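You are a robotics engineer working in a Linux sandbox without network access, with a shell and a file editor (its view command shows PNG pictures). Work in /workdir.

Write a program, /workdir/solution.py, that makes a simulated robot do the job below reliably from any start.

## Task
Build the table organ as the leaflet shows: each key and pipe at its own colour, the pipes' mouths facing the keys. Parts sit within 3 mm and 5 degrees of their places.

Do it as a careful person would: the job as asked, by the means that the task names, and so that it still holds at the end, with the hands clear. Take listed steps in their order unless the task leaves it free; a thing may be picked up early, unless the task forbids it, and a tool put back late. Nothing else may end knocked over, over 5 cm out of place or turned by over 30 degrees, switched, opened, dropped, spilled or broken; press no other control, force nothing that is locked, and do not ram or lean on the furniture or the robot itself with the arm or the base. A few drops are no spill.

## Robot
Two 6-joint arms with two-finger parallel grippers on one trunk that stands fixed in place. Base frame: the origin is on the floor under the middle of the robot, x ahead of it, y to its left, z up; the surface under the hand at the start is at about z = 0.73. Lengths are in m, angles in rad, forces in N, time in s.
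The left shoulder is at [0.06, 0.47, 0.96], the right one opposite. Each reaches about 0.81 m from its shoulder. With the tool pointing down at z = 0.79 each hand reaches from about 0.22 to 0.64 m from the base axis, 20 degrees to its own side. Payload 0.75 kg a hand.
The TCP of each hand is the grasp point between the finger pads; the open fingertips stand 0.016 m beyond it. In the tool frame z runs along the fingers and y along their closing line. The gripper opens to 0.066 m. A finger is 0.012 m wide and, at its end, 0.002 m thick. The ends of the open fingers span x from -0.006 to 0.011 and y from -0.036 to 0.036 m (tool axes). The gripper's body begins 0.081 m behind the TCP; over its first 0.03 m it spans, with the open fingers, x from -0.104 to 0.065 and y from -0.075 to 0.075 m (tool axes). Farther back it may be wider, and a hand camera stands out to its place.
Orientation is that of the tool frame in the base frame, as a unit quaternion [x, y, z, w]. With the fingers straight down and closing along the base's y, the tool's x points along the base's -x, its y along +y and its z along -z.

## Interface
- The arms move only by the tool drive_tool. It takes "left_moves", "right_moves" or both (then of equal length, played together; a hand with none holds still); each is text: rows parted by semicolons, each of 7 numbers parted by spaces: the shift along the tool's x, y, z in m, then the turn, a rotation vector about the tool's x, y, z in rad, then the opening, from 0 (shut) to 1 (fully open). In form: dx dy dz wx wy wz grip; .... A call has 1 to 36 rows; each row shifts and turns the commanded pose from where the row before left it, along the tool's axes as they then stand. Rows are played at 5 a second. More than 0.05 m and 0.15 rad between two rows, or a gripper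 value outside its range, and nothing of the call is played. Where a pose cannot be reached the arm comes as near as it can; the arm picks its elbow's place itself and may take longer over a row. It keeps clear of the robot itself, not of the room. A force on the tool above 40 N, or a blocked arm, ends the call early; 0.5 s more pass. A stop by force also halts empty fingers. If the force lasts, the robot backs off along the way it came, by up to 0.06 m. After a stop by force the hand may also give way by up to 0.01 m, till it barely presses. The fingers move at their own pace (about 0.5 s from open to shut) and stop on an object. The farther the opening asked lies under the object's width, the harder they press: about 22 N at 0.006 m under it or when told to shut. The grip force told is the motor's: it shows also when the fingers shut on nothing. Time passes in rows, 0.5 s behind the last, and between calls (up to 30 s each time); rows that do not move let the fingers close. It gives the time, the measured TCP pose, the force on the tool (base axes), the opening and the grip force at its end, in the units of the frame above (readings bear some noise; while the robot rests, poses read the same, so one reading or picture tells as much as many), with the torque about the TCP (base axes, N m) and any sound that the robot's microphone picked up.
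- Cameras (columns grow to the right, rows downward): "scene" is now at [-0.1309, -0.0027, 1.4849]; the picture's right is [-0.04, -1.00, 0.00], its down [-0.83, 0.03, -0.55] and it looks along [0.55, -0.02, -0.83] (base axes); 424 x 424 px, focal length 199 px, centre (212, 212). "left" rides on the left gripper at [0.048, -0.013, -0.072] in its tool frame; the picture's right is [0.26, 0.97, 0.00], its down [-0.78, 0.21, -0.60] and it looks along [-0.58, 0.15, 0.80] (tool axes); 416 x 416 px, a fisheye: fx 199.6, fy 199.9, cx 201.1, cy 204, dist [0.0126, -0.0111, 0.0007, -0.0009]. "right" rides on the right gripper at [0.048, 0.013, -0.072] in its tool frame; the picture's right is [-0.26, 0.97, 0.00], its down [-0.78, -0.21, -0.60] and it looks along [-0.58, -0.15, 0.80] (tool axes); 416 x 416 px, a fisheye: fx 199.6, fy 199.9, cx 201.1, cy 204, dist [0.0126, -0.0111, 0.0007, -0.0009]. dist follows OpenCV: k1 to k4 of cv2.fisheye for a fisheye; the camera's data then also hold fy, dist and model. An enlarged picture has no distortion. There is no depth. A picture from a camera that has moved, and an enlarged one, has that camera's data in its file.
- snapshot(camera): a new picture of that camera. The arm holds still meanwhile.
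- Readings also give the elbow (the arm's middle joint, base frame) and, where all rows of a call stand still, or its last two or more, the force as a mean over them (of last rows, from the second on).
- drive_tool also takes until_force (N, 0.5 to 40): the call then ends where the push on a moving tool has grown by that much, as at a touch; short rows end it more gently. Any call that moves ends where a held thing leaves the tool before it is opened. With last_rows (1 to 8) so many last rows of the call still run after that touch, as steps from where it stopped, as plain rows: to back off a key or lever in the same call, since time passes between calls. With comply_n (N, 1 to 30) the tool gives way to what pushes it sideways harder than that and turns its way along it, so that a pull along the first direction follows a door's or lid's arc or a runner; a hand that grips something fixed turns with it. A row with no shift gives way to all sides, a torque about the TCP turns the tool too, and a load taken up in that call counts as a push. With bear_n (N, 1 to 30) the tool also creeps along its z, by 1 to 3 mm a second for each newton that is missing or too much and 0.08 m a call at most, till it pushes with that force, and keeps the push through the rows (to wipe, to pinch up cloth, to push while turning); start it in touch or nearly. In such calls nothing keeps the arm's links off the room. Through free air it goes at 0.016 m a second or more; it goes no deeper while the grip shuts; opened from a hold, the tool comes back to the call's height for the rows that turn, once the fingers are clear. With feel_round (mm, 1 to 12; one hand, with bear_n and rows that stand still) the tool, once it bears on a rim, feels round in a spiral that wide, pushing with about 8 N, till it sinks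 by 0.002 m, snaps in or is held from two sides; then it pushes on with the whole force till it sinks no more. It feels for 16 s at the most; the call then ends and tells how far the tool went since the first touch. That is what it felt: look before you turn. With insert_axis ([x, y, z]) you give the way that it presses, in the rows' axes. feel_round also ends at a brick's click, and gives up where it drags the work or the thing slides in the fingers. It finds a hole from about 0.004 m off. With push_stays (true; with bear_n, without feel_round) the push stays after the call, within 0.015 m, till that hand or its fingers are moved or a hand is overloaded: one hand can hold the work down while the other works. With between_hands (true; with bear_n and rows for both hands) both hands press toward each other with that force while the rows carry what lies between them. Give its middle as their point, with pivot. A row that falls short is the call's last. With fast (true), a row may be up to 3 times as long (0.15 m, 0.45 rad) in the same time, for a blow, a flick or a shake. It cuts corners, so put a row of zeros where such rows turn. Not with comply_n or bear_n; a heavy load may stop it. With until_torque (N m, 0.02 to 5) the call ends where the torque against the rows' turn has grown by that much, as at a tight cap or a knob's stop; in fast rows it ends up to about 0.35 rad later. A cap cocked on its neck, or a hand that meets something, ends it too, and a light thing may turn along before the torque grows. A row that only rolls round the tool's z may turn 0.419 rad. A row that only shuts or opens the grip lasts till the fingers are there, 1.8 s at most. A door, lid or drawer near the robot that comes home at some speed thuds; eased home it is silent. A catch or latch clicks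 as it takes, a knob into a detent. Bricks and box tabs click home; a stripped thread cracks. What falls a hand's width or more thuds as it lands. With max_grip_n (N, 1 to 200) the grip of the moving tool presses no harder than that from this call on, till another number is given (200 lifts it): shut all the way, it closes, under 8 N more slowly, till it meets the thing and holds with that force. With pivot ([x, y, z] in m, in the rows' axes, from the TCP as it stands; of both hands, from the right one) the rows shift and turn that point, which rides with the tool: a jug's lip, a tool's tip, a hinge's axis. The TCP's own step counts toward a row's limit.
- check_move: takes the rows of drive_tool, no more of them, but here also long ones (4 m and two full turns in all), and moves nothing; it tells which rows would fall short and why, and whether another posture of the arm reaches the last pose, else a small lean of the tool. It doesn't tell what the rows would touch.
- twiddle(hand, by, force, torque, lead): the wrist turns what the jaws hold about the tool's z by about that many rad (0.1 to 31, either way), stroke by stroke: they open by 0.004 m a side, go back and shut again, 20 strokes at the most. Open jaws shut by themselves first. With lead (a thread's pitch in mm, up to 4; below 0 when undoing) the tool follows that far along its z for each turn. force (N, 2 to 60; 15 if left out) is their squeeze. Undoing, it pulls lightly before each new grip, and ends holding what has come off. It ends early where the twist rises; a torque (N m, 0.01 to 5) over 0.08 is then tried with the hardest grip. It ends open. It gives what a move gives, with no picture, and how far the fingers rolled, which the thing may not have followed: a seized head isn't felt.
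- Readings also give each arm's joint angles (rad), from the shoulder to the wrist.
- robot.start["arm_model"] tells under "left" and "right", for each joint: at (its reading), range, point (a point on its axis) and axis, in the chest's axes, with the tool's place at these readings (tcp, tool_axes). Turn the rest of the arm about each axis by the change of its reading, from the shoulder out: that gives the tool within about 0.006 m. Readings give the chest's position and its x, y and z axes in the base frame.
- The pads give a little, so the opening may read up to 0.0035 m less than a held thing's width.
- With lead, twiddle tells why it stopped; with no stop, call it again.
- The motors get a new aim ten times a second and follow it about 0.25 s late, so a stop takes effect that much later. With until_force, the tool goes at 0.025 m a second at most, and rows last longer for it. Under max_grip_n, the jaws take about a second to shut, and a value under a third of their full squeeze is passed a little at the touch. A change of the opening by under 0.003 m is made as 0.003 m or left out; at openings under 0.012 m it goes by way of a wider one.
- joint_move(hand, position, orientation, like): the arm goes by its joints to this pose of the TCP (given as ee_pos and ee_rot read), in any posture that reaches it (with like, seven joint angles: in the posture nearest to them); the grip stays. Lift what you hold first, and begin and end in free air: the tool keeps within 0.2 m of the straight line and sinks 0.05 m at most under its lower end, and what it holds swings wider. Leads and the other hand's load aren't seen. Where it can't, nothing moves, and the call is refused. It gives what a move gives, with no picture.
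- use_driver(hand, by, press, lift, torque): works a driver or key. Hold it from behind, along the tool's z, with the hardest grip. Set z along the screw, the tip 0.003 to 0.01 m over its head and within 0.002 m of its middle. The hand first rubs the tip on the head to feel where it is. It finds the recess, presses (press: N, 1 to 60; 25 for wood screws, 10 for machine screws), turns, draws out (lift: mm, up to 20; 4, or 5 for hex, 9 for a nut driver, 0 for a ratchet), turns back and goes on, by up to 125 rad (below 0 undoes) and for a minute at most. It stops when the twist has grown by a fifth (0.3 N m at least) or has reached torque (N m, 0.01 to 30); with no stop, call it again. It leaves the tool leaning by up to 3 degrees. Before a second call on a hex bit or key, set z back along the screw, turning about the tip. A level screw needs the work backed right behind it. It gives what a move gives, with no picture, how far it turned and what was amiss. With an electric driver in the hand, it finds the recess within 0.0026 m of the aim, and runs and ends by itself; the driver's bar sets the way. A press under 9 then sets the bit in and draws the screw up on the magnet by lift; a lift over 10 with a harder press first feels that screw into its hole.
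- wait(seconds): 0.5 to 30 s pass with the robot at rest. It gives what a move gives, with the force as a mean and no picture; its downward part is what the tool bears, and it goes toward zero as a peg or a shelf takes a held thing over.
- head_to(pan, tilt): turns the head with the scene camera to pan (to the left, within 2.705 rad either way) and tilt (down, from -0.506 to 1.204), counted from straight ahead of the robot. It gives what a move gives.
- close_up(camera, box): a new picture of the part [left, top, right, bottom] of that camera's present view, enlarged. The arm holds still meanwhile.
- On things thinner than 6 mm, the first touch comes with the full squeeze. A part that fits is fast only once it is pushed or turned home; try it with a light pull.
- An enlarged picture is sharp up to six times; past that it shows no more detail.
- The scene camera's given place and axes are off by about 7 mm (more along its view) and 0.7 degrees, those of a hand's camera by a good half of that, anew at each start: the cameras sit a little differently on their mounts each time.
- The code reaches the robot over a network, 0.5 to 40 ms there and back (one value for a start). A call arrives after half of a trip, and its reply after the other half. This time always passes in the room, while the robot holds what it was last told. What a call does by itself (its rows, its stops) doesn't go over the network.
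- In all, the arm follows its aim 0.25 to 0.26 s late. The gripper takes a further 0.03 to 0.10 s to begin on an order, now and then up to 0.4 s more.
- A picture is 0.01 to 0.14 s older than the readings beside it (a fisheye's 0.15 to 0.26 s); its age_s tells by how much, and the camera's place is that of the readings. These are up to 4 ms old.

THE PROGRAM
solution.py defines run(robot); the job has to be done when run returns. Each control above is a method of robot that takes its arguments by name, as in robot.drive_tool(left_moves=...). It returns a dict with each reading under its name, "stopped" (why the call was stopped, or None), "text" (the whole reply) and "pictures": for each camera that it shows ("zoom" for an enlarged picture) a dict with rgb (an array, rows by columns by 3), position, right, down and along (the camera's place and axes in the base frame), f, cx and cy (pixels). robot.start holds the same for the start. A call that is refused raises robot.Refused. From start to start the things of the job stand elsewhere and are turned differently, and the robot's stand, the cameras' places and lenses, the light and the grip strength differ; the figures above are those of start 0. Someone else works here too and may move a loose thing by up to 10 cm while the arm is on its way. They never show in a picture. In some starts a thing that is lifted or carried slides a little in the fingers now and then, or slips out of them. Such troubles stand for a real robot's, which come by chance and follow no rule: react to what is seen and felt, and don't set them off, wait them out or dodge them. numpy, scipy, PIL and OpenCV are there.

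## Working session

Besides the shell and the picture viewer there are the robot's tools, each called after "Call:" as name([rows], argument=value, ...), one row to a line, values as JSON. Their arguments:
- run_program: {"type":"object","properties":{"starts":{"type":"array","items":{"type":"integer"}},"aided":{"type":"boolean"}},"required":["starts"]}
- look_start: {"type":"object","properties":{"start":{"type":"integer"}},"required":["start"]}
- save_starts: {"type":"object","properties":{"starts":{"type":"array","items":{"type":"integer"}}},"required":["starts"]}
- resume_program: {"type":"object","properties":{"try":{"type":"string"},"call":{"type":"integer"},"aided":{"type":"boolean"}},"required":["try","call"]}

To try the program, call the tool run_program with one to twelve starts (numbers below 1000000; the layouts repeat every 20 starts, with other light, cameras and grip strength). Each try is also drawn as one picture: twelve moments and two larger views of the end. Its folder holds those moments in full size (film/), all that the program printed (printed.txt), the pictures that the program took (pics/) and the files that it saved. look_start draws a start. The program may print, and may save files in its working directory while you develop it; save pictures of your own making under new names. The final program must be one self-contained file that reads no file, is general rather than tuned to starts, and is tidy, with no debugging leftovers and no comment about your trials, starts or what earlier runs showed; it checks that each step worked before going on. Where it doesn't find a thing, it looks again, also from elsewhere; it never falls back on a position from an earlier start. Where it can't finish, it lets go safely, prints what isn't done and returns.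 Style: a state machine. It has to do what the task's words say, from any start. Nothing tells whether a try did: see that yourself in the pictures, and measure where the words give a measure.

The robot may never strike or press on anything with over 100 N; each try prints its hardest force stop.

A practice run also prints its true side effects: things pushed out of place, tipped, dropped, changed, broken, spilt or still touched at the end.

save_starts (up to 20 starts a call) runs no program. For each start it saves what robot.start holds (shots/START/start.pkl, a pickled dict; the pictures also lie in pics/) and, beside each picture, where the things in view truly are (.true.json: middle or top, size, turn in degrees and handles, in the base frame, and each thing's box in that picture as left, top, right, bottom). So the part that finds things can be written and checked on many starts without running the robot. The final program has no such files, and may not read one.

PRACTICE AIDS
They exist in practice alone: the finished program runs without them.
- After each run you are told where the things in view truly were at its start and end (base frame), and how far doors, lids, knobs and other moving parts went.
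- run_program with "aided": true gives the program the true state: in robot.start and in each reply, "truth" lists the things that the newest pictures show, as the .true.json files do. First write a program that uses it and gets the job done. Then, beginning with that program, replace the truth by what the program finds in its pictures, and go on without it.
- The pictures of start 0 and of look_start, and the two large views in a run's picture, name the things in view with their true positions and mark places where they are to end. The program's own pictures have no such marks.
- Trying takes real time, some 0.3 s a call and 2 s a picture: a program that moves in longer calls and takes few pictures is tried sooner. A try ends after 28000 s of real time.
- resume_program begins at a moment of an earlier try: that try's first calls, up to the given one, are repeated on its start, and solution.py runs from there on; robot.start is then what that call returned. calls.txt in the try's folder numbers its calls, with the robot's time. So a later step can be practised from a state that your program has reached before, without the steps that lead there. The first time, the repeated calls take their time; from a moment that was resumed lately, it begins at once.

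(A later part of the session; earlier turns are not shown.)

```bash
cd /workdir && cat parts/60_planning.py
```

```text
# ---------------------------------------------------------------- planning

STAND_OFFS = (0.05, 0.08)
HOVER = 0.022
PICK_GAPS = (0.016, 0.011, 0.007)
RELEASE_GAPS = (0.014, 0.009, 0.005)
SWAP_GAP = 0.014
SWAP_COST = 1.1
BODIES_APART = 0.15
DETOUR_COST = 3.0
NO_WAY = (np.inf, None, [])
KEEP_BONUS = 0.5
UPWARD_EXITS = [(0, 0, 0.05), (-0.04, 0, 0.17)]
SIDEWAYS_EXITS = [(0.08, 0, 0.03), (-0.08, 0, 0.03), (0, 0.08, 0.03), (0, -0.08, 0.03)]
LEAST_OUTREACH = 0.09
PARKING = (0.25, 0.62, 1.12)
BEARABLE, EASY = 2.2, 1.25
PULLS = np.arange(0.02, 0.25, 0.02)
PULL_SPARE = 0.03
WALL_GAP = 0.007
CHEST_GYRATION = 0.15


def strain(q):
    """How awkward a posture is: a stretched elbow, a straight wrist, a joint near its limit."""
    tight = np.maximum(0, np.maximum(q - HIGHEST, LOWEST - q) + 0.2)
    return 5 * max(0, 0.95 - q[2]) ** 2 + 12 * max(0, 0.55 - abs(q[4])) ** 2 + 8 * (tight ** 2).sum()


def posture_for(side, poses, slack=0.0):
    """The least strained joint angles for a row of nearby poses, with their strain; or None."""
    best = None
    rows = [postures(side, poses[0])]
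    if not any(allowed(q, slack * RESERVE) for q in rows[0]):
        return None
    rows += [postures(side, T) for T in poses[1:]]
    for qs in zip(*rows):
        if all(allowed(q, slack * RESERVE) and abs(q[4]) > 0.25 - 0.1 * slack and np.abs(q - qs[0]).max() < 0.8 + slack / 2
               and outreach(q) > LEAST_OUTREACH for q in qs):
            cost = max(strain(q) for q in qs)
            if best is None or cost < best[0]:
                best = cost, qs
    return best


def backed(T, distance):
    return T @ shift(z=-distance)


class Hold:
    """An arm's grasp of a part that is at the pose T. Postures: at the part, backed off from it, and raised with it."""

    def __init__(self, arm, grasp, T, qs=(), gap=SWAP_GAP, stand_off=STAND_OFFS[0], cost=0.0):
        self.arm, self.grasp, self.T, self.qs = arm, grasp, T, qs
        self.gap, self.stand_off, self.cost = gap, stand_off, cost


def holds(arms, grasps, T, obstacles, gaps, lift, slack=0.0):
    """The ways in which the arms can hold a part at T, come and go, and raise it by lift. slack is the share of the margins given up."""
    found, keep = [], 1 - slack
    for grasp in grasps:
        tool = T @ grasp.T
        able = [arm for arm in arms if any(allowed(q, slack * RESERVE) for q in postures(arm.side, tool))]
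        fingers = finger_points(grasp.width + gaps[0])
        stand_off = able and next((d for d in STAND_OFFS if obstacles.clearance(apply(backed(tool, d), fingers), 0.01) > 0.007 * keep), 0)
        if not stand_off:
            continue
        leeways = [obstacles.clearance(apply(tool, finger_track(grasp.width + gap, stand_off)), min(gap / 2, 0.005)) for gap in gaps]
        widest = int(np.argmax(leeways))
        for arm in able if leeways[widest] > (0.4 - 2 * slack) * MM else ():
            best = posture_for(arm.side, [tool, backed(tool, stand_off), raised(tool, lift)], slack)
            room = best and min(arm_room(arm.side, q, HAND_POINTS, obstacles, 0.025) for q in best[1])
            if best and room > 0.006 * keep:
                tightness = (1 - room / 0.025) ** 2 + 2 * (1 - leeways[widest] / 0.005) ** 2 + 0.1 * widest + 10 * (stand_off - STAND_OFFS[0])
                found.append(Hold(arm, grasp, T, best[1], gaps[widest], stand_off, best[0] + tightness + grasp.cost / 2))
    return sorted(found, key=lambda h: h.cost)


def careful(found, pipes):
    """Holds, the best first. A pipe that the fingers brush stays leaning, so it costs much to come near one."""
    for hold in found:
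        fingers = np.vstack([finger_points(hold.grasp.width + gap) for gap in (0, hold.gap)])
        hold.cost += 16 * (1 - max(0, pipes.clearance(apply(hold.T @ hold.grasp.T, fingers), 0.0075)) / 0.0075) ** 2
    return sorted(found, key=lambda h: h.cost)


def room_between(given, taken):
    """The clearance of two hands on one part, also as each of them comes or goes."""
    relative = inv(given.T) @ taken.T
    closed = HAND_BODY.grown(0.012) + finger_boxes(given.width + SWAP_GAP)
    points = np.vstack([finger_points(taken.width + SWAP_GAP), HAND_POINTS])
    return min(closed.clearance(apply(T, points), 0.03) for T in (relative, backed(relative, 0.03), shift(z=0.03) @ relative))


def can_meet(given, taken):
    return np.linalg.norm(given.body - taken.body) > BODIES_APART and room_between(given, taken) > 0.014


def built(parts, chest_T):
    """The solids of parts in their places."""
    return sum((part.shape.boxes.moved(chest_T @ part.homes[0]) for part in parts), Boxes())


def lift_for(part):
    return 0.055 if part.kind == "pipe" else 0.045


def trailed(T, handle, step):
    """The pose of the chest at T after a point of it has been drawn by step over the table."""
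    for _ in range(8):
        lever = T[:3, :3] @ handle
        turn = np.cross(lever, step / 8)[2] / (lever @ lever + CHEST_GYRATION ** 2)
        T = shift(*step / 8) @ T @ flat(*handle, turn) @ shift(*-handle)
    return T


class Planner:
    """Chooses grasps, hand-overs and paths."""

    def __init__(self, scene):
        self.scene = scene
        self.rng = np.random.default_rng(1)
        self.lenses = {side: View(scene.robot.start["pictures"][side], scene.white[side]) for side in SIDES}

    def still(self, *but):
        return self.scene.obstacles(*self.scene.arms, *but)

    def pipes(self, *but):
        return sum((p.boxes() for p in self.scene.parts if p.kind == "pipe" and p not in but), Boxes())

    def picks(self, part, *but, T=None):
        T = part.T if T is None else T
        grasps = part.grasps + (part.spare if tilt_of(T) > 30 * DEG else [])
        return careful(holds(self.scene.arms, grasps, T, self.still(part, *but), PICK_GAPS, lift_for(part)), self.pipes(part, *but))

    def touches(self, pipe):
        """The ways to hold a pipe where it stands, with no need to lift it."""
        return careful(holds(self.scene.arms, pipe.grasps, pipe.T, self.still(pipe), PICK_GAPS, 0.0, slack=0.5), self.pipes(pipe))

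    def lying_in(self, room, *but):
        """The loose parts that reach into some boxes."""
        return [p for p in self.scene.loose()[1:-1] if p not in but and p.T is not None and room.clearance(apply(p.T, p.surface)) < 0.015]

    def places(self, part, arms, grasps, slack=0.0, more_pipes=Boxes()):
        obstacles = self.still(part) + more_pipes
        found = [hold for home in part.homes for hold in
                 holds(arms, grasps, self.scene.chest.T @ home, obstacles, RELEASE_GAPS, part.depth + HOVER, slack)]
        for hold in found:
            hold.cost += np.log1p((self.blur(part, hold) / MM) ** 2)
        return careful(found, self.pipes(part) + more_pipes)

    def first_pipe(self, pipes):
        """Which of some pipes to set in first: the first of the order that is easiest as a whole."""
        scene = self.scene

        @cache
        def effort(pipe, before):
            near = scene.by_distance(pipe.T[:3, 3])[0]
            places = self.places(pipe, scene.arms, pipe.square, more_pipes=built(before, scene.chest.T))
            neighbours = sum(apart(p.homes[0], pipe.homes[0])[0] < 0.04 for p in scene.parts if p in before or p.seat is not None)
            return min((hold.cost + SWAP_COST * (hold.arm is not near) for hold in places), default=100) + 1.5 * (neighbours > 1)

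        return min(permutations(pipes), key=lambda order: sum(effort(p, frozenset(order[:k])) ** 2 for k, p in enumerate(order)))[0]

    def blur(self, part, hold):
        """How badly the hand's camera can tell where the held part's feet are on the chest."""
        side, chest = hold.arm.side, self.scene.chest
        tool = inv(CAMERA_MOUNTS[side])
        held = tool @ inv(hold.grasp.T)
        base = held @ inv(raised(hold.T, part.depth)) @ chest.T
        fingers = finger_boxes(hold.grasp.width).moved(tool)
        cov = 0
        for shape, T, prior, cover in ((part.shape, held, carried(IN_HAND, inv(hold.grasp.T)), fingers),
                                       (self.scene.shape_of(chest), base, carried(HAND_ERROR, base), fingers + part.shape.boxes.moved(held))):
            line = Outline(self.lenses[side], shape, T, cover, spacing=9.0)
            J = edge_jacobian(self.lenses[side], line, T) * np.sqrt(line.weight * (line.inner != line.outer))[:, None]
            cov += carried(np.linalg.inv(J.T @ J + np.linalg.inv(prior)), inv(T) @ held)
        return max(np.sqrt(np.trace(carried(cov, shift(*foot))[:2, :2])) for foot in part.feet)

    def swap(self, part, giver, given, taker, taken):
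        """Where two arms can hold a part at once with these grasps: the giver's and the taker's Hold, or None."""
        if not can_meet(given, taken):
            return None
        middle = (given.T[:3, 3] + taken.T[:3, 3]) / 2
        inward = [np.array([0.3, 0.8 * SIDES[arm.side], -0.5]) for arm in (giver, taker)]
        facing = Rotation.align_vectors(inward + [X], [given.T[:3, 2], taken.T[:3, 2], given.T[:3, 0]], (1, 1, 0.01))[0]
        obstacles, found = self.still(part), []
        for _ in range(60):
            R = (Rotation.from_rotvec(self.rng.normal(0, (0.3, 0.7, 0.3))) * facing).as_matrix()
            T = pose(R, self.rng.uniform((0.32, -0.12, 0.93), (0.45, 0.12, 1.12)) - R @ middle)
            both = [posture_for(arm.side, [T @ g.T, backed(T @ g.T, 0.06)]) for arm, g in ((giver, given), (taker, taken))]
            if None not in both:
                found.append((both[0][0] + both[1][0] + 3 * (apply(T, middle)[2] - 0.93), T, both[0][1], both[1][1]))
        for cost, T, mine, theirs in sorted(found, key=lambda f: f[0])[:12]:
            limbs = arm_boxes(giver.side, mine[0], given.width).only(slice(-2, None)) + HAND_BODY.grown(-0.005).moved(T @ given.T)
            if (obstacles.clearance(apply(T, part.surface)) > 0.035
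                    and all(arm_room(giver.side, q, HAND_POINTS, obstacles, 0.04) > 0.035 for q in mine)
                    and all(arm_room(taker.side, q, HAND_POINTS, obstacles + limbs, 0.04) > 0.035 for q in theirs)):
                cost += 1 - room_between(given, taken) / 0.03 + taken.cost / 2
                return Hold(giver, given, T, mine, cost=cost / 2), Hold(taker, taken, T, theirs)
        return None

    def swap_toward(self, part, starts, ends):
        """The cheapest way from a start to an end on the other arm: its cost, the start and the hand-over; or None."""
        pairs = [(a.cost + b.cost, a, b) for a in starts for b in ends if a.arm is not b.arm]
        best = None
        for cost, a, b in sorted(pairs, key=lambda pair: pair[0]):
            if best and cost + SWAP_COST > best[0] - 0.5:
                break
            meeting = self.swap(part, a.arm, a.grasp, b.arm, b.grasp)
            if meeting and (best is None or cost + SWAP_COST + meeting[0].cost < best[0]):
                best = cost + SWAP_COST + meeting[0].cost, a, meeting
        return best

    def round_trip(self, part, start, ends):
        """Like swap_toward, by way of the other hand, for the ends on the same arm as the start."""
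        arm, helper = start.arm, self.scene.other(start.arm)
        ends, grasps = [end for end in ends if end.arm is arm][:12], part.square + (part.spare if part.kind == "pipe" else [])
        vias = [Hold(helper, grasp, part.T, cost=grasp.cost / 4) for grasp in grasps if can_meet(start.grasp, grasp)]
        for _ in range(4):
            back = self.swap_toward(part, vias, ends)
            if not back:
                break
            meeting = self.swap(part, arm, start.grasp, helper, back[1].grasp)
            if meeting:
                return start.cost + back[0] + meeting[0].cost + SWAP_COST, start, meeting
            vias.remove(back[1])
        return None

    def cheapest(self, part, starts, ends, best):
        """The cost, the start and the first hand-over of a way to one of the ends that beats the best one so far; else that one."""
        if ends and best[0] > starts[0].cost + ends[0].cost + SWAP_COST:
            best = min(best, self.swap_toward(part, starts, ends) or NO_WAY, key=lambda way: way[0])
        if ends and best[0] > starts[0].cost + ends[0].cost + 2 * SWAP_COST + 1:
            best = min(best, self.round_trip(part, starts[0], ends) or NO_WAY, key=lambda way: way[0])
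        return best

    def best_start(self, part, picks, places):
        """The square pick from which a part gets to one of the places most easily, or None."""
        square = [pick for pick in picks if not pick.grasp.leans]
        direct = [(a.cost + b.cost, a, [b]) for a in square for b in places if a.arm is b.arm and a.grasp is b.grasp]
        return self.cheapest(part, square, places, min(direct + [NO_WAY], key=lambda way: way[0]))[1] if square else None

    def first_hold(self, part, picks):
        """How to pick a part up. If no good grasp leads to its place, it is taken as it comes, to be laid down anew."""
        places = self.places(part, self.scene.arms, part.square)
        if not places:
            raise Trouble(f"no hand can reach the place of the {part.name}")
        easiest = next((pick for pick in picks if not pick.grasp.leans), None)
        if not easiest or easiest.cost > picks[0].cost + 2 * SWAP_COST:
            return picks[0]
        start = self.best_start(part, picks, places)
        return start if start and start.cost < easiest.cost + DETOUR_COST else easiest

    def next_holds(self, arm):
        """For a held part: its Hold at its place, or the two Holds of a hand-over (perhaps the first of two), or none."""
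        part = arm.part
        now = Hold(arm, Grasp(arm.grasp, arm.width, arm.planned.cost), part.T)
        direct = [(hold.cost - KEEP_BONUS, now, [hold]) for hold in self.places(part, [arm], [now.grasp], slack=0.5)]
        best = (direct + [NO_WAY])[0]
        return (best if best[0] < SWAP_COST else self.cheapest(part, [now], self.places(part, self.scene.arms, part.square), best))[2]

    def free_spots(self, arm, part, grasp, keep_clear):
        """Holds that set a part down between level fingers, as near to a way of resting as the grasp allows."""
        obstacles = self.still(part) + keep_clear
        others, eye = obstacles.only(slice(1, None)), inv(self.scene.head.T)
        cover = self.scene.solids(part, *self.scene.arms).moved(eye)
        ways = [(part.falls, lean) for lean in (0, 25, 50)] if part.kind == "pipe" else [(part.rests, 0), (part.falls, 0)]
        for rests, lean in ways:
            found = []
            for _ in range(8000):
                if len(found) == 40:
                    break
                yaw, spin = self.rng.uniform(-np.pi, np.pi, 2)
                R = Rz(yaw) @ Rx(lean * DEG) @ Rz(spin) @ rests[self.rng.integers(len(rests))].T[:3, :3]
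                low, high = part.extent(pose(R))
                T = pose(R, (*self.rng.uniform(*self.scene.table - (low[:2], high[:2])), TABLE - low[2]))
                points = apply(T, part.surface)
                if abs(R[2] @ grasp.T[:3, 1]) < 0.3 and others.clearance(points) > 0.015 and cover.hide(apply(eye, points)).mean() < 0.1:
                    found += holds([arm], [grasp], T, obstacles, PICK_GAPS[:1], lift_for(part))
            if found:
                return sorted(found, key=lambda h: h.cost + apart(h.T, part.T)[0] - 30 * others.clearance(apply(h.T, part.surface)))
        return []

    def resting_place(self, arm, keep_clear):
        """A Hold that sets the held part down: if possible so that it leaves room for others, and can be taken on from there."""
        part = arm.part
        spots = self.free_spots(arm, part, Grasp(arm.grasp, arm.width), keep_clear)
        if not spots:
            raise Trouble(f"there is no room to put the {part.name} down")
        for other in self.lying_in(keep_clear):
            wanted = [apply(spot.T, other.surface) for pick in self.picks(other, part)[:2]
                      for spot in self.free_spots(pick.arm, other, pick.grasp.square, keep_clear)]
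            left = [sum(part.shape.boxes.moved(spot.T).clearance(points) > 0.02 for points in wanted) for spot in spots]
            spots = [spot for spot, count in zip(spots, left) if count >= max(left) / 2]
        places = self.places(part, self.scene.arms, part.square)
        hopeful = (spot for spot in spots[:20] if places and self.best_start(part, self.picks(part, T=spot.T), places))
        return next(hopeful, spots[0])

    def aside_hold(self, part, keep_clear):
        """How to pick a part up so that it can be set down elsewhere."""
        picks = self.picks(part)
        options = [(pick.cost + spot.cost + 10 * tilt_of(spot.T), pick)
                   for arm in self.scene.arms for pick in [p for p in picks if p.arm is arm][:3]
                   for spot in self.free_spots(arm, part, pick.grasp.square, keep_clear)[:1]]
        if not options:
            raise Trouble(f"the {part.name} can't be moved out of the way")
        return min(options, key=lambda option: option[0])[1]

    def within_reach(self, chest_T, effort):
        """Whether, with the chest at chest_T, no part still to come costs more than effort. Worked out by taking the organ apart."""
        scene, rest = self.scene, list(self.scene.parts)
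        fixed = self.still(scene.chest, *rest) + scene.chest.shape.boxes.moved(chest_T)

        def easy(part):
            others = [p for p in rest if p is not part]
            around = fixed + built(others, chest_T) + self.pipes(*rest)
            pipes = built([p for p in others if p.kind == "pipe"], chest_T)
            return any(hold.cost < effort for home in part.homes for grasp in part.square for hold in
                       careful(holds(scene.arms, [grasp], chest_T @ home, around, RELEASE_GAPS, part.depth + HOVER), pipes))

        while rest:
            last = next((p for p in rest[::-1] if p.step == rest[-1].step and (p.seat is not None or easy(p))), None)
            if not last:
                return False
            rest.remove(last)
        return True

    def wall_holds(self, arms, grasps, T):
        sunk = self.scene.chest.shape.boxes.moved(raised(T, -0.012))
        return holds(arms, grasps, T, self.still(*self.scene.loose()[:-1]) + sunk, (WALL_GAP,), 0.0)

    def pulls(self, distance, starts):
        """The best ways to draw the chest nearer by a distance and a little more: the cost, both Holds and its pose at that distance."""
        chest, options = self.scene.chest, []
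        fixed, rim = self.still(chest, *self.scene.parts), chest.surface[np.abs(chest.surface[:, 2] + 0.02) < 0.015]
        for start, swing in product(starts, (0, -20, 20)):
            handle, line = apply(start.grasp.T, FINGERTIP), Rz(swing * DEG) @ -X
            goal = trailed(chest.T, handle, (distance + PULL_SPARE) * line)
            points = apply(goal, rim)
            if points[:, 0].min() > DECK_SHADOW and fixed.clearance(points) > 0.012:
                options += [(start.cost + end.cost + abs(swing) / 40, start, end, trailed(chest.T, handle, distance * line))
                            for end in self.wall_holds([start.arm], [start.grasp], goal) if np.abs(end.qs[0] - start.qs[0]).max() < 1.3]
        return sorted(options, key=lambda option: option[0])[:12]

    def pull(self):
        """The chest's Holds at both ends of a pull, or None if none is needed.

        It is the shortest pull that makes all places bearable, else the one that brings them nearest.
        If they are bearable already, it is a short pull that makes them easy.
        """
        chest, nearest = self.scene.chest, []
        if self.within_reach(chest.T, EASY):
            return None
        bearable, starts = self.within_reach(chest.T, BEARABLE), self.wall_holds(self.scene.arms, wall_grasps(), chest.T)
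        for distance in PULLS[:3] if bearable else PULLS:
            for cost, start, end, T in self.pulls(distance, starts):
                if self.within_reach(T, EASY if bearable else BEARABLE):
                    return start, end
                nearest.append((apply(T, chest.surface)[:, 0].max() + 0.02 * cost + 0.1 * distance, start, end))
        return min(nearest, key=lambda way: way[0])[1:] if nearest and not bearable else None

    def route(self, arm, goal, widening=0.12):
        """Joint angles by which an arm and its load get to goal with a berth that widens away from both ends."""
        obstacles, points, start = self.scene.obstacles(arm, arm.part), arm.points(), arm.q
        ends = [(q, arm_room(arm.side, q, points, obstacles, 0.04)) for q in (start, goal)]
        least_outreach = min(LEAST_OUTREACH, outreach(start)) - 0.01
        lever = np.linalg.norm(points + HAND * Z, axis=1).max()
        sweep = np.array([0.4 + lever, 0.4 + lever, FOREARM + lever, lever, lever, np.linalg.norm(points[:, :2], axis=1).max()])

        def length(path):
            return (np.abs(np.diff(path, axis=0)) @ sweep).sum()

        def spare(q):
            needed = min(0.03, *(min(room, 0.6 * room) + widening * length([q, end]) - 1e-4 for end, room in ends))
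            return min(arm_room(arm.side, q, points, obstacles, 0.055) - needed, outreach(q) - least_outreach)

        def free(a, b):
            if any(spare(a + t * (b - a)) < 0 for t in (1, 0.5, 0.25, 0.75)):
                return False
            t = 0.0
            while t < 1 and (room := spare(a + t * (b - a))) >= 0:
                t += (room + 0.008) / (length([a, b]) + 1e-6)
            return t >= 1

        def exits(q):
            T, chest = tool_at(arm.side, q), self.scene.chest.T
            steps = UPWARD_EXITS + [Rz(0 if chest is None else yaw_of(chest)) @ step for step in SIDEWAYS_EXITS]
            poses = [backed(T, 0.07), raised(backed(T, 0.05), 0.08)] + [shift(*step) @ T for step in steps]
            vias = [v for P in poses for v in postures(arm.side, P) if allowed(v, RESERVE / 2) and np.abs(v - q).max() < 1.2]
            return [[]] + [[v] for v in vias if abs(v[4]) > STRAIGHT_WRIST and free(q, v)]

        if ends[1][1] < -0.004:
            raise Trouble(f"something is where the {arm.side} arm is to go")
        if free(start, goal):
            return [goal]
        outs, ins = [[start] + e for e in exits(start)], [e + [goal] for e in exits(goal)]
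        for a, b in sorted(((a, b) for a in outs for b in ins), key=lambda p: length(p[0] + p[1])):
            if free(a[-1], b[0]):
                return a[1:] + b
        for attempt in range(150):
            via = start + self.rng.uniform(0.1, 0.9, 6) * (goal - start) + self.rng.normal(0, 0.15 + attempt / 200, 6)
            via = partway(start, np.clip(via - (0, 0.3, 0, 0, 0, 0), LOWEST + (0, 0, 0.5, 0, 0, 0), HIGHEST), 1)
            a = next((a for a in outs[::-1] if free(a[-1], via)), None)
            b = a and next((b for b in ins[::-1] if free(via, b[0])), None)
            if b:
                return a[1:] + [via] + b
        if widening > 0.01:
            return self.route(arm, goal, widening / 4)
        raise Trouble(f"the {arm.side} arm finds no free way")

    def viewpoint(self, arm, target, tilt, distance, roll=0, swing=0):
        """A free posture from which a hand's camera sees a point beside the fingers, or None."""
        heading = np.arctan2(*(target - shoulder_of(arm.side))[1::-1]) + swing * DEG
        obstacles = self.scene.obstacles(arm)
        for more_tilt, farther in ((0, 0), (12, 0), (0, 0.05), (12, 0.05), (24, 0.05), (12, 0.11), (24, 0.11), (36, 0.11)):
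            R = Rz(heading) @ Ry(-(tilt + more_tilt) * DEG) @ DOWN @ Rz(roll * DEG)
            eye = target - (distance + farther) * R @ (-0.3, 0, 0.95)
            best = posture_for(arm.side, [pose(R, eye - R @ arm.mount[:3, 3])])
            if best and arm_room(arm.side, best[1][0], arm.points(), obstacles, 0.05) > 0.045:
                return best[1][0]
        return None

    def lookout(self, part):
        """The arm and the posture from which a hand's camera best faces a part's front, wherever that may be; or None."""
        poses = [part.T @ turn for turn, support in zip(part.twins, part.support) if support >= part.support[0]]
        solids, options = self.scene.solids(part, *self.scene.arms), []
        for arm, tilt, swing in product(self.scene.arms, (-55, 10, 35, 55), (0, -45, 45, -90, 90)):
            q = self.viewpoint(arm, apply(part.T, part.surface.mean(0)), tilt, 0.2, swing=swing)
            if q is not None:
                eye = inv(tool_at(arm.side, q) @ arm.mount)
                facing = max(part.front.facing(eye @ T, solids.moved(eye)).mean() for T in poses)
                options.append((min(facing, 0.7) - 0.1 * strain(q), arm, q))
        return max(options, key=lambda option: option[0])[1:] if options else None

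    def calibration_postures(self, arm):
        """Postures from which a hand's camera sees much of the chest, each unlike the ones before it."""
        chest, view, found = self.scene.chest, copy(self.lenses[arm.side]), []
        for x, tilt, roll, swing in product((-0.09, 0, 0.09), (10, 35), (0, 75, 150, -80), (-30, 0, 30)):
            q = self.viewpoint(arm, apply(chest.T, x * X), tilt, 0.19, roll, swing)
            if q is not None:
                view.T = tool_at(arm.side, q) @ arm.mount
                found.append((q, self.scene.showing(view, chest) * np.exp(-2 * strain(q))))
        chosen = []
        while found and len(chosen) < 8:
            novelty = [min((np.linalg.norm((q - c) * (2, 2, 2, 1, 1.5, 0.35)) for c in chosen), default=1) for q, _ in found]
            chosen.append(found.pop(np.argmax(np.multiply(novelty, [worth for _, worth in found])))[0])
        return chosen
```

```bash
cd /workdir && cat parts/25_things.py parts/30_vision.py
```

```text
SURE = 0.3


class Grasp:
    """A tool pose in a part's frame, the part's width between the fingers, and how awkward the hold is.

    A grasp that leans off the part's faces holds it askew, somewhere between itself and the grasp square.
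    """

    def __init__(self, T, width, cost=0.0):
        self.T, self.width, self.cost, self.square = T, width, cost, self
        self.body = apply(T, -0.1 * Z)

    @property
    def leans(self):
        return self.square is not self


def grasps_on(spots, axis, width, approach, tilts, leans=()):
    """Grasps that close along an axis, or lean off it, with the fingertips as deep as the spots (mm, with a cost)."""
    found = []
    for (spot, cost), tilt, closing in product(spots, tilts, (axis, -axis)):
        for lean in (0, *leans):
            turn = Rotation.from_rotvec(np.cross(axis, approach) * lean * DEG) * Rotation.from_rotvec(axis * tilt * DEG)
            y, z = turn.apply([closing, approach])
            R = np.column_stack([np.cross(y, z), y, z])
            corner = 5.2 * abs(np.sin(tilt * DEG)) + 0.3 * width * abs(np.sin(lean * DEG))
            T = pose(R, (spot - corner * approach) * MM - R @ FINGERTIP)
            found.append(Grasp(T, width * MM, cost + (tilt / 70) ** 2 + abs(lean) / 8))
            if lean:
                found[-1].square = found[-2].square
    return found


class Rest:
    """A way to rest, and the patch of paint (at mark, in mm) by which the thing is then found."""

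    def __init__(self, R, height, paint, mark, axis=None, length=0):
        self.T, self.paint, self.mark = pose(R, Z * height * MM), paint, np.array(mark) * MM
        self.axis, self.length = axis, length * MM


class Front:
    """The face that tells a part from its look-alike turns: points on it (mm) have a paint where other faces are plain."""

    def __init__(self, points, normal, paint, plain):
        self.points, self.normal, self.paint, self.plain = np.array(list(points)) * MM, normal, PAINT[paint], PAINT[plain]

    def facing(self, T, cover):
        """How squarely a camera sees each point, with the part at T in its frame."""
        rays = apply(T, self.points)
        return -rays @ T[:3, :3] @ self.normal / np.linalg.norm(rays, axis=1) * ~cover.hide(rays)

    def support(self, view, T, cover):
        """From 1 where a picture shows the paint at all the points, to -1 where it shows them plain."""
        rays = apply(T, self.points)
        uv, gloom = view.project(rays), np.interp(np.linalg.norm(rays, axis=1), *HAND_SHADOW)
        painted, plain = (likeness(view.sample(view.tones, uv[None])[0], paint, gloom=gloom) for paint in (self.paint, self.plain))
        support = np.mean((painted - plain) * (self.facing(T, cover) > 0.25) * view.covers(uv))
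        return support if abs(support) > SURE / 2 else 0.0


class Thing:
    """Something on the table. T is its pose in the base frame, or None while that isn't known.

    rests are the ways in which it is laid out, falls those in which it may land. Once it has been lost
    from sight after being handled, it may lie in any of its look-alike turns, the twins, and support
    tells how much speaks for each. not_at are the poses at which it seemed to be, but couldn't be taken.
    """

    def __init__(self, name, shape, rests, falls=()):
        self.name, self.shape, self.rests, self.falls = name, shape, rests, list(falls)
        self.surface = shape.boxes.surface(0.015)
        self.long = np.ptp(self.surface[:, 0]) > 0.3
        self.T, self.handled, self.twins, self.support, self.not_at = None, False, [np.eye(4)], np.ones(1), []

    @property
    def unsure(self):
        return len(self.twins) > 1 and self.support[0] < SURE

    def boxes(self):
        return Boxes() if self.T is None else self.shape.boxes.moved(self.T)

    def extent(self, T):
        points = apply(T, self.surface)
        return np.array([points.min(0), points.max(0)])


class Part(Thing):
    """A thing with a home (in the chest's frame), which its feet enter straight down over depth.

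    seat is its pose on the chest once it is built in. spare grasps serve when it has fallen over.
    core is a point midway between each pair of faces that the fingers may grip.
    """

    def __init__(self, kind, name, shape, rests, falls, home, depth, feet, grasps, spare, core, front, turns=()):
        super().__init__(name, shape, rests, falls)
        self.core, self.front = np.array(core) * MM, front
        self.twins += [pose(R, self.core - R @ self.core) for R in turns]
        self.kind, self.depth, self.feet, self.grasps, self.spare = kind, depth * MM, np.array(feet) * MM, grasps, spare
        self.square = [g for g in grasps if not g.leans]
        self.homes = [flat(*np.array(home) * MM, yaw) for yaw in ((0, np.pi) if kind == "bridge" else (0,))]
        self.seat, self.step = None, 0

    def home_near(self, D):
        return min(self.homes, key=lambda home: apart(home, D)[1])

    def locks(self, other):
        """Whether this part, once seated, keeps another from being lifted out."""
        return self.name == "key rail" and other.kind == "key" or self.kind == "pipe" and other.name == "pipe rack"

    def squared(self, T):
        """The tool pose T on this part as the flat pads make it: square to two faces, with the part in their middle."""
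        line, tip = max((X, Y, Z, -X, -Y, -Z), key=lambda axis: axis @ T[:3, 1]), apply(T, FINGERTIP)
        R = Rotation.align_vectors([line], [T[:3, 1]])[0].as_matrix() @ T[:3, :3]
        return pose(R, tip + line * (line @ (self.core - tip)) - R @ FINGERTIP)


def make_chest():
    return Thing("chest", chest_shape(), [Rest(np.eye(3), CHEST_HEIGHT, "teak", (0, 0, -8), X, 360)])


def wall_grasps():
    """Grasps of the chest by the wall between a slot and the end beside it."""
    spots = [((side * (SLOT_X + 11.7), y, -7), 0) for side in (-1, 1) for y in (RAIL_Y, RACK_Y)]
    return grasps_on(spots, X, 10.6, -Z, (0, -15, 15, -30, 30))


def make_stand():
    return Thing("pipe stand", stand_shape(), [Rest(np.eye(3), 0, "oak", (0, 0, 30), X, 230)])


def camera_height(grasp):
    return apply(grasp.T, CAMERA_MOUNTS["left"][:3, 3] * (1, 0, 1))[2]


def make_key(i):
    """From a grasp that holds the hand's camera low, little but the key's end is seen."""
    colour, tilts, along = COLOURS[i], (0, -12, 12, -24, 24, -34, 34, -44, 44), (-32, -14, 10, 32)
    grasps = grasps_on([((0, y, 4.5), abs(y) / 200) for y in along], X, 20, -Z, tilts, (-12, 12))
    for end in (-1, 1):
        grasps += grasps_on([((0, 32 * end, 4.5), 0.2)], X, 20, -Z, (-54 * end, -64 * end))
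    for grasp in grasps:
        grasp.cost += max(0, 2 - camera_height(grasp) / 0.03) ** 2
    grasps = [grasp for grasp in grasps if camera_height(grasp.square) > 0.028]
    spare = grasps_on([((0, y, 11), 0) for y in along], X, 20, Z, tilts[:7])
    for side in (-1, 1):
        spare += grasps_on([((-5 * side, y, 7), 0) for y in (-28, 10, 32)], Z, 15, -side * X, tilts[:7])
    rests = [Rest(np.eye(3), 0, colour, (0, y, 11), Y, length) for y, length in ((17, 55), (8, 80))]
    falls = [Rest(Ry(side * 90 * DEG), 10, colour, (-6 * side, 0, 7), Y, 88) for side in (-1, 1)]
    falls.append(Rest(Ry(np.pi), 15.5, colour, (0, 0, 3), Y, 88))
    front = Front(product((-5, 0, 5), range(-38, -15, 5), [16]), Z, "ivory", colour)
    return Part("key", colour + " key", key_shape(colour), rests, falls, (NOTE_X[i], KEY_Y, 0), 12,
                [(0, 2, 0), (0, 32, 0)], grasps, spare, (0, 0, 7.3), front, (Rx(np.pi), Ry(np.pi), Rz(np.pi)))


def make_bridge(name, paint, legs, height, y, **finish):
    tilts, along = (0, -15, 15, -30, 30, -42, 42, -52, 52), (0, -36, 36, -72, 72)
    grasps = grasps_on([((x, 0, legs - 4), (x / 80) ** 2) for x in along], Y, 32, -Z, tilts, (-12, 12))
    spare = grasps_on([((x, 0, height - 2.5), (x / 80) ** 2) for x in along], Y, 32, Z, tilts[:5])
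    for side in (-1, 1):
        spots = [((x, -4 * side, (legs + height) / 2), (x / 80) ** 2) for x in along]
        spare += grasps_on(spots, Z, height - legs, -side * Y, tilts[:5])
    rests = [Rest(np.eye(3), 0, paint, (0, 0, height - 2), X, 328)]
    falls = [Rest(Rx(side * 90 * DEG), 16, paint, (0, 6 * side, height - 4), X, 328) for side in (-1, 1)]
    falls.append(Rest(Rx(np.pi), height, paint, (0, 0, legs + 2), X, 304))
    return Part("bridge", name, bridge_shape(paint, legs, height, **finish), rests, falls, (0, y, -10), 10,
                [-SLOT_X * X, SLOT_X * X], grasps, spare, (0, 0, (legs + height) / 2), Front([height * Z], Z, paint, paint))


def make_pipe(i):
    colour, width, height = COLOURS[i], PIPE_WIDTHS[i], PIPE_HEIGHTS[i]
    tilts = (0, -20, 20, -35, 35, -50, 50, -65, 65, -80, 80)
    spots = [((0, 0, height - d), d / 200) for d in (20, 40, 62)]
    grasps = grasps_on(spots, X, width, -Z, tilts) + grasps_on(spots, Y, width, -Z, tilts)
    for side in (-1, 1):
        shallow = [((0, -4.5 * side, height - d), 0.3) for d in (20, 40)]
        grasps += grasps_on(shallow, X, width, -Z, side * np.array([50, 65, 80]))
    spare = []
    for axis, approach in ((X, Y), (X, -Y), (Y, X), (Y, -X)):
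        spots = [(z * Z + (width / 2 - 6) * approach, 0) for z in (75, height / 2 + 23, height - 20)]
        spare += grasps_on(spots, axis, width, approach, tilts[:5])
    rests = [Rest(np.eye(3), 6, colour, (0, -width / 2, height - 11), None, width)]
    falls = [Rest(Rx(90 * DEG) @ Rz(k * 90 * DEG), width / 2, "pine", (0, 0, height / 2 + 23), Z, height - 46) for k in range(4)]
    front = Front(product((-4, 0, 4), [-width / 2], (53, 59, height - 13, height - 9)), -Y, colour, "pine")
    return Part("pipe", colour + " pipe", pipe_shape(colour, width, height), rests, falls, (NOTE_X[i], RACK_Y, -10), 40,
                [(0, 0, 0), (0, 0, 30)], grasps, spare, (0, 0, 0), front, [Rz(k * 90 * DEG) for k in (1, 2, 3)])


def make_parts():
    """All parts, in the leaflet's order and numbered by its steps."""
    rail = make_bridge("key rail", "black", 27, 37, RAIL_Y, rounding=0.45)
    rack = make_bridge("pipe rack", "pine", 32, 40, RACK_Y, hole=15.8)
    keys, pipes = [make_key(i) for i in range(8)], [make_pipe(i) for i in range(8)]
    steps = keys[:4], keys[4:], [rail], [rack], pipes[:4], pipes[4:]
    for number, step in enumerate(steps):
        for part in step:
            part.step = number
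    return sum(steps, [])
# ---------------------------------------------------------------- seeing

def tone(rgb):
    """Two log colour ratios and the log brightness of white-balanced colours."""
    r, g, b = np.moveaxis(np.log(np.asarray(rgb, np.float32) + 0.03), -1, 0)
    return np.stack([r - g, b - (r + g) / 2, (r + g + b) / 3], -1)


PAINT_TONE = tone(np.array([p[0] for p in PAINTS.values()]) / 100)
PAINT_RANGE = np.array([p[1] for p in PAINTS.values()], np.float32)


def likeness(tones, paint, palest=0.6, gloom=0.0):
    """How well tones agree with a paint (0 to 1). Shade, more of it in gloom, and some paleness are forgiven."""
    u, v, light = np.moveaxis(tones, -1, 0)
    u0, v0, light0 = np.moveaxis(PAINT_TONE[paint], -1, 0)
    du, dv, shade, glare = np.moveaxis(PAINT_RANGE[paint], -1, 0)
    strength = np.clip((u * u0 + v * v0) / (u0 * u0 + v0 * v0 + 1e-6), palest, 1)
    bright = np.maximum(light - light0, 0) / glare + np.maximum(light0 - gloom - light, 0) / shade
    return np.exp(-0.5 * (((u - strength * u0) / du) ** 2 + ((v - strength * v0) / dv) ** 2 + bright ** 2))


def paint_table():
    """For each colour, in steps of 1/32 of white, the paint that it is most like, or -1."""
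    tones = tone(np.moveaxis(np.indices((40, 40, 40)), 0, -1) / 32 + 1 / 64)
    scores = np.array([likeness(tones, p, palest=0.85) for p in range(PAINT["hole"])])
    return np.where(scores.max(0) > 0.15, scores.argmax(0), -1).astype(np.int8)


PAINT_TABLE = paint_table()
BOX_EDGES = np.array([np.roll((a, b, c), k) for k in range(3) for a in (-1, 1) for b in (-1, 1) for c in np.linspace(-1, 1, 9)])


def white_of(rgb):
    """The colour of the lit table and walls in a picture."""
    p = np.asarray(rgb)[::3, ::3].reshape(-1, 3).astype(float)
    top = p.max(1)
    p = p[(top - p.min(1) < 0.25 * top) & (top > 0.5 * np.percentile(top, 95))]
    lo, hi = np.percentile(p.sum(1), [55, 90])
    return np.median(p[(p.sum(1) >= lo) & (p.sum(1) <= hi)], 0)


class View:
    """A white-balanced picture with its lens, and the camera's pose T with its spread cov."""

    def __init__(self, picture, white):
        self.picture = picture
        self.image = cv2.GaussianBlur((np.asarray(picture["rgb"]) / white).astype(np.float32), (0, 0), 0.6)
        self.tones = tone(self.image)
        self.labels = PAINT_TABLE[tuple(np.moveaxis(np.minimum(self.image * 32, 39).astype(int), -1, 0))]
        self.focal = np.array([picture["f"], picture.get("fy", picture["f"])], float)
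        self.centre = np.array([picture["cx"], picture["cy"]], float) - PIXEL_ORIGIN
        self.dist = picture.get("dist")
        self.from_afar = self.dist is None
        axes = np.array([picture["right"], picture["down"], picture["along"]]).T
        self.T = self.read = pose(Rotation.from_matrix(axes).as_matrix(), picture["position"])
        self.cov = spread(8, 0.7)

    def project(self, c):
        if self.dist is None:
            return self.centre + self.focal * c[..., :2] / np.maximum(c[..., 2:], 1e-4)
        r = np.hypot(c[..., 0], c[..., 1]) + 1e-12
        t = np.minimum(np.arctan2(r, c[..., 2]), 1.7)
        t2, k = t * t, self.dist
        scale = t * (1 + t2 * (k[0] + t2 * (k[1] + t2 * (k[2] + t2 * k[3])))) / r
        return self.centre + self.focal * c[..., :2] * scale[..., None]

    def on_level(self, uv, z):
        """Where the rays of pixels meet the level z."""
        ray = (np.asarray(uv) - self.centre) / self.focal
        if self.dist is not None:
            angle = np.minimum(np.linalg.norm(ray, axis=-1, keepdims=True) + 1e-9, 1.4)
            ray = ray * np.tan(angle) / angle
        ray = ray @ self.T[:3, :2].T + self.T[:3, 2]
        return self.T[:3, 3] + ray * (z - self.T[2, 3]) / np.minimum(ray[..., 2:], -0.02)

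    def behind(self, boxes):
        """The pixels that boxes (in the base frame) take up."""
        mask = np.zeros(self.labels.shape, np.uint8)
        for T, half in zip(inv(self.T) @ boxes.T, boxes.half):
            points = apply(T, BOX_EDGES * half)
            points = points[points[:, 2] > 0.15 * np.linalg.norm(points, axis=1)]
            if len(points):
                cv2.fillConvexPoly(mask, cv2.convexHull(self.project(points).round().astype(np.int32)), 1)
        return mask > 0

    def blobs(self, paint, ignore, gap):
        """The pixels of each patch of a paint. Patches that are nearer to each other than gap count as one."""
        mask = cv2.morphologyEx(((self.labels == PAINT[paint]) & ~ignore).astype(np.uint8), cv2.MORPH_OPEN, np.ones((3, 3)))
        _, index, stats, _ = cv2.connectedComponentsWithStats(cv2.dilate(mask, np.ones((gap, gap))))
        index *= mask
        patches = [np.argwhere(index[y:y + h, x:x + w] == k)[:, ::-1] + (x, y) for k, (x, y, w, h, _) in enumerate(stats) if k]
        return [pixels for pixels in patches if len(pixels) >= 12]

    def shows(self, paint, point, radius):
        """Whether there is some of a paint within a radius of a point in the base frame."""
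        c = apply(inv(self.T), point)
        (u, v), r = self.project(c).astype(int), int(self.focal[0] * radius / np.linalg.norm(c)) + 1
        return c[2] > 0 and (self.labels[max(v - r, 0):max(v + r, 0), max(u - r, 0):max(u + r, 0)] == PAINT[paint]).sum() >= 10

    def covers(self, uv, border=4):
        h, w = self.image.shape[:2]
        ok = (uv[..., 0] > border) & (uv[..., 0] < w - border) & (uv[..., 1] > border) & (uv[..., 1] < h - border)
        if self.dist is not None:
            ray = (uv - self.centre) / self.focal
            angle = np.linalg.norm(ray, axis=-1)
            ahead_of_hand = 0.8 * np.cos(angle) - 0.6 * ray[..., 1] * np.sinc(angle / np.pi)
            ok &= (angle < FISHEYE_RIM) & (ahead_of_hand > 0.075)
        return ok

    def sample(self, layer, uv):
        """Interpolated values of a layer at pixels uv (rows by columns by 2)."""
        return cv2.remap(layer, np.ascontiguousarray(uv, np.float32), None, cv2.INTER_LINEAR,
                         borderMode=cv2.BORDER_REPLICATE)


class Outline:
    """The edge points of a shape that a camera sees when the shape is at T in its frame.

    The points of one edge err alike, so those of a long edge weigh less.
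    """

    def __init__(self, view, shape, T, cover, spacing=3.0):
        eye = inv(T)[:3, 3] - shape.points
        eye /= np.linalg.norm(eye, axis=1, keepdims=True)
        facing = np.einsum("nsk,nk->ns", shape.normals, eye)
        c = apply(T, shape.points)
        uv = view.project(c)
        along = view.project(c + 1e-4 * shape.tangents @ T[:3, :3].T) - uv
        pixels = np.linalg.norm(along, axis=1) / 1e-4 * EDGE_STEP
        every = np.maximum(1, np.round(spacing / np.maximum(pixels, 1e-3)))
        keep = (facing.max(1) > 0.15) & view.covers(uv) & (shape.ranks % every == 0) & (c[:, 2] > 0.01)
        keep = np.flatnonzero(keep & ~(shape.smooth & (facing.min(1) > 0.08)))
        outside = shape.points[keep] + 0.4 * MM * (shape.normals[keep].sum(1) + eye[keep])
        keep = keep[~(shape.boxes.moved(T) + cover).hide(apply(T, outside))]
        main = (facing[keep, 1] > facing[keep, 0]).astype(int)
        self.index = keep
        edge = np.cumsum(shape.ranks == 0)[keep]
        self.weight = 1 / (1 + np.bincount(edge)[edge] * spacing / EDGE_RUN) / EDGE_NOISE ** 2
        self.points, self.uv = shape.points[keep], uv[keep]
        self.gloom = np.interp(np.linalg.norm(c[keep], axis=1), *HAND_SHADOW)
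        self.inner = shape.paints[keep, main]
        self.outer = np.where(facing[keep, 1 - main] > 0.08, shape.paints[keep, 1 - main], -1)
        self.grazing = np.abs(facing[keep, 1 - main] - 0.07) < 0.06
        normal = along[keep, ::-1] * [1, -1]
        normal /= np.linalg.norm(normal, axis=1, keepdims=True) + 1e-12
        into = view.project(c[keep] + 1e-4 * shape.inward[keep, main] @ T[:3, :3].T) - self.uv
        self.normal = normal * -np.sign((normal * into).sum(1))[:, None]

    def agreement(self, inner, outer):
        """How much the tones on the two sides (points along the last axis but one) look like the edge."""
        known = self.outer >= 0
        step = inner - outer
        size = (step ** 2).sum(-1)
        expected = PAINT_TONE[self.inner] - PAINT_TONE[self.outer]
        right_way = ~known | (self.inner == self.outer) | ((step * expected).sum(-1) > 0)
        beyond = np.where(known, likeness(outer, self.outer, gloom=self.gloom), 1 - 0.7 * likeness(outer, self.inner))
        return np.sqrt(likeness(inner, self.inner, gloom=self.gloom) * beyond) * right_way * size / (size + 0.02)


class Fit:
    """A shape's pose in a camera's frame, with the information and support that the picture gives.

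    share is the part of the outline that was found, least_share that of the edges which tell of its worst direction.
    """

    def __init__(self, T, info, prior, stiffness, found, seen, least_share=0.0):
        self.T, self.info, self.cov, self.found = T, info, np.linalg.inv(info + stiffness), found
        away = to_twist(inv(prior) @ T)
        self.share, self.surprise = found / max(seen, 1), away @ stiffness @ away
        self.score, self.least_share = found * self.share, least_share


def rough_score(view, shape, T, cover):
    """How much of a shape's outline at T has the right paint just inside it and another outside."""
    line = Outline(view, shape, T, cover, spacing=4.0)
    if len(line.points) < 8:
        return 0.0
    limit = np.array(view.labels.shape[::-1]) - 1
    inner, outer = (view.labels[tuple(np.clip(line.uv + s * line.normal, 0, limit).round().astype(int).T[::-1])] for s in (-3, 5))
    return np.mean((inner == line.inner) * np.where((outer != line.inner) | (line.outer == line.inner), 1.0, 0.4))


def search(view, shape, T, cov, cover, rng):
    """The pose within the spread cov around T whose edges agree best with the picture's colours."""
    root = np.linalg.cholesky(cov + 1e-14 * np.eye(6))
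    best, scale = np.zeros((1, 6)), 1.25
    for count, reach in ((1500, 4.0), (500, 3.0), (400, 2.5), (300, 2.0), (200, 2.0)):
        line = Outline(view, shape, T @ from_twist(root @ best[0]), cover, spacing=6.0)
        if len(line.points) < 8:
            break
        trials = best[rng.integers(len(best), size=count)] + scale * rng.standard_normal((count, 6))
        trials[:len(best)] = best
        xi = trials @ root.T
        turns = T[:3, :3] @ Rotation.from_rotvec(xi[:, 3:]).as_matrix()
        uv = view.project(line.points @ turns.transpose(0, 2, 1) + apply(T, xi[:, :3])[:, None])
        inner, outer = (view.sample(view.tones, uv + s * reach * line.normal) for s in (-1, 1))
        useful = line.inner != line.outer
        score = (line.agreement(inner, outer) * view.covers(uv, 0)) @ useful / max(useful.sum(), 1)
        best = trials[np.argsort(0.002 * (trials ** 2).sum(1) - score)[:12]]
        scale *= 0.42
    return T @ from_twist(root @ best[0])


def edge_offsets(view, line, reach):
    """For each outline point: how far along its normal the picture's edge is, and how sure that is."""
    steps = np.arange(-np.ceil(reach) - 2.5, np.ceil(reach) + 2.51, 0.5)
    uv = line.uv + steps[:, None, None] * line.normal
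    side = line.normal[:, ::-1] * [1, -1]
    profile = sum(view.sample(view.image, uv + s * side) for s in (-1, 0, 1)) / 3
    tones = tone(profile)
    slope = np.linalg.norm(profile[6:-2] - profile[2:-6], axis=-1)
    before, here, after = slope[:-2], slope[1:-1], slope[2:]
    peak = (here >= before) & (here > after) & (here > 0.02)
    offset = steps[5:-5, None] + 0.25 * (before - after) / np.minimum(before - 2 * here + after, -1e-9)
    quality = line.agreement(tones[1:-9], tones[9:-1]) * peak
    pick = (quality * np.exp(-np.minimum(offset / reach, 9) ** 2)).argmax(0)
    n = np.arange(len(pick))
    shaded = (likeness(tones[len(steps) // 2 - 4], BLACK) > 0.4) & (line.inner != BLACK)
    return offset[pick, n], quality[pick, n], shaded


def edge_jacobian(view, line, T):
    """How far each outline point moves along its normal for a small twist of the shape."""
    c = apply(T, line.points)
    uv = view.project(c)
    pull = np.stack([((view.project(c + 1e-6 * a) - uv) * line.normal).sum(1) for a in T[:3, :3].T], 1) / 1e-6
    return np.hstack([pull, np.cross(line.points, pull)])


def refine(view, shape, T, prior, cov, cover, reaches=(4.0, 2.5, 1.5, 1.2)):
    """Draws a shape's outline onto the picture's edges, held to the pose prior by the spread cov."""
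    stiffness = np.linalg.inv(cov + 1e-14 * np.eye(6))
    fit = Fit(T, np.zeros((6, 6)), prior, stiffness, 0, 0)
    for reach in reaches:
        line = Outline(view, shape, T, cover)
        if len(line.points) < 8:
            break
        offset, quality, shaded = edge_offsets(view, line, reach)
        J = edge_jacobian(view, line, T)
        weight = np.clip(2 * quality - 0.2, 0, 1) * np.where(line.grazing, 0.2, 1) * line.weight
        offset = np.where(weight > 0, offset, 0)
        away, xi = to_twist(inv(prior) @ T), np.zeros(6)
        for width in np.geomspace(reach, max(0.3 * reach, 0.45), 5):
            w = weight / (1 + ((offset - J @ xi) / width) ** 2) ** 2
            info = J.T @ (J * w[:, None])
            xi = np.linalg.solve(info + stiffness, J.T @ (w * offset) - stiffness @ away)
        T = T @ from_twist(xi)
        counts = (line.inner != line.outer) & ~shaded
        agree = (quality > 0.2) & (np.abs(offset - J @ xi) < 1.0)
        shown, due = (stiffness + J.T @ (J * (line.weight * which)[:, None]) for which in (agree & counts, counts))
        least_share = np.linalg.eigvals(np.linalg.solve(due, shown)).real.min()
        fit = Fit(T, info, prior, stiffness, int((agree & counts).sum()), int(counts.sum()), least_share)
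    return fit


def locate(view, shape, T, cov, cover, tries=2):
    """Finds a shape that is expected at T (camera frame) within the spread cov."""
    fits = [refine(view, shape, T, T, cov, cover)]
    rng = np.random.default_rng(0)
    for _ in range(tries):
        if max(f.share for f in fits) > 0.88:
            break
        fits.append(refine(view, shape, search(view, shape, T, cov, cover, rng), T, cov, cover))
    return max(fits, key=lambda f: f.score * np.exp(-f.surprise / 80))


def slid(view, shape, fit, cov, cover):
    """A long, even shape still fits fairly well after it has been moved along itself. Tries it all along that line."""
    T = max((fit.T @ shift(x) for x in np.arange(-0.12, 0.121, 0.003)), key=lambda T: rough_score(view, shape, T, cover))
    other = refine(view, shape, T, T, cov, cover)
    return other if other.share > fit.share + 0.05 and other.found > fit.found else fit
```

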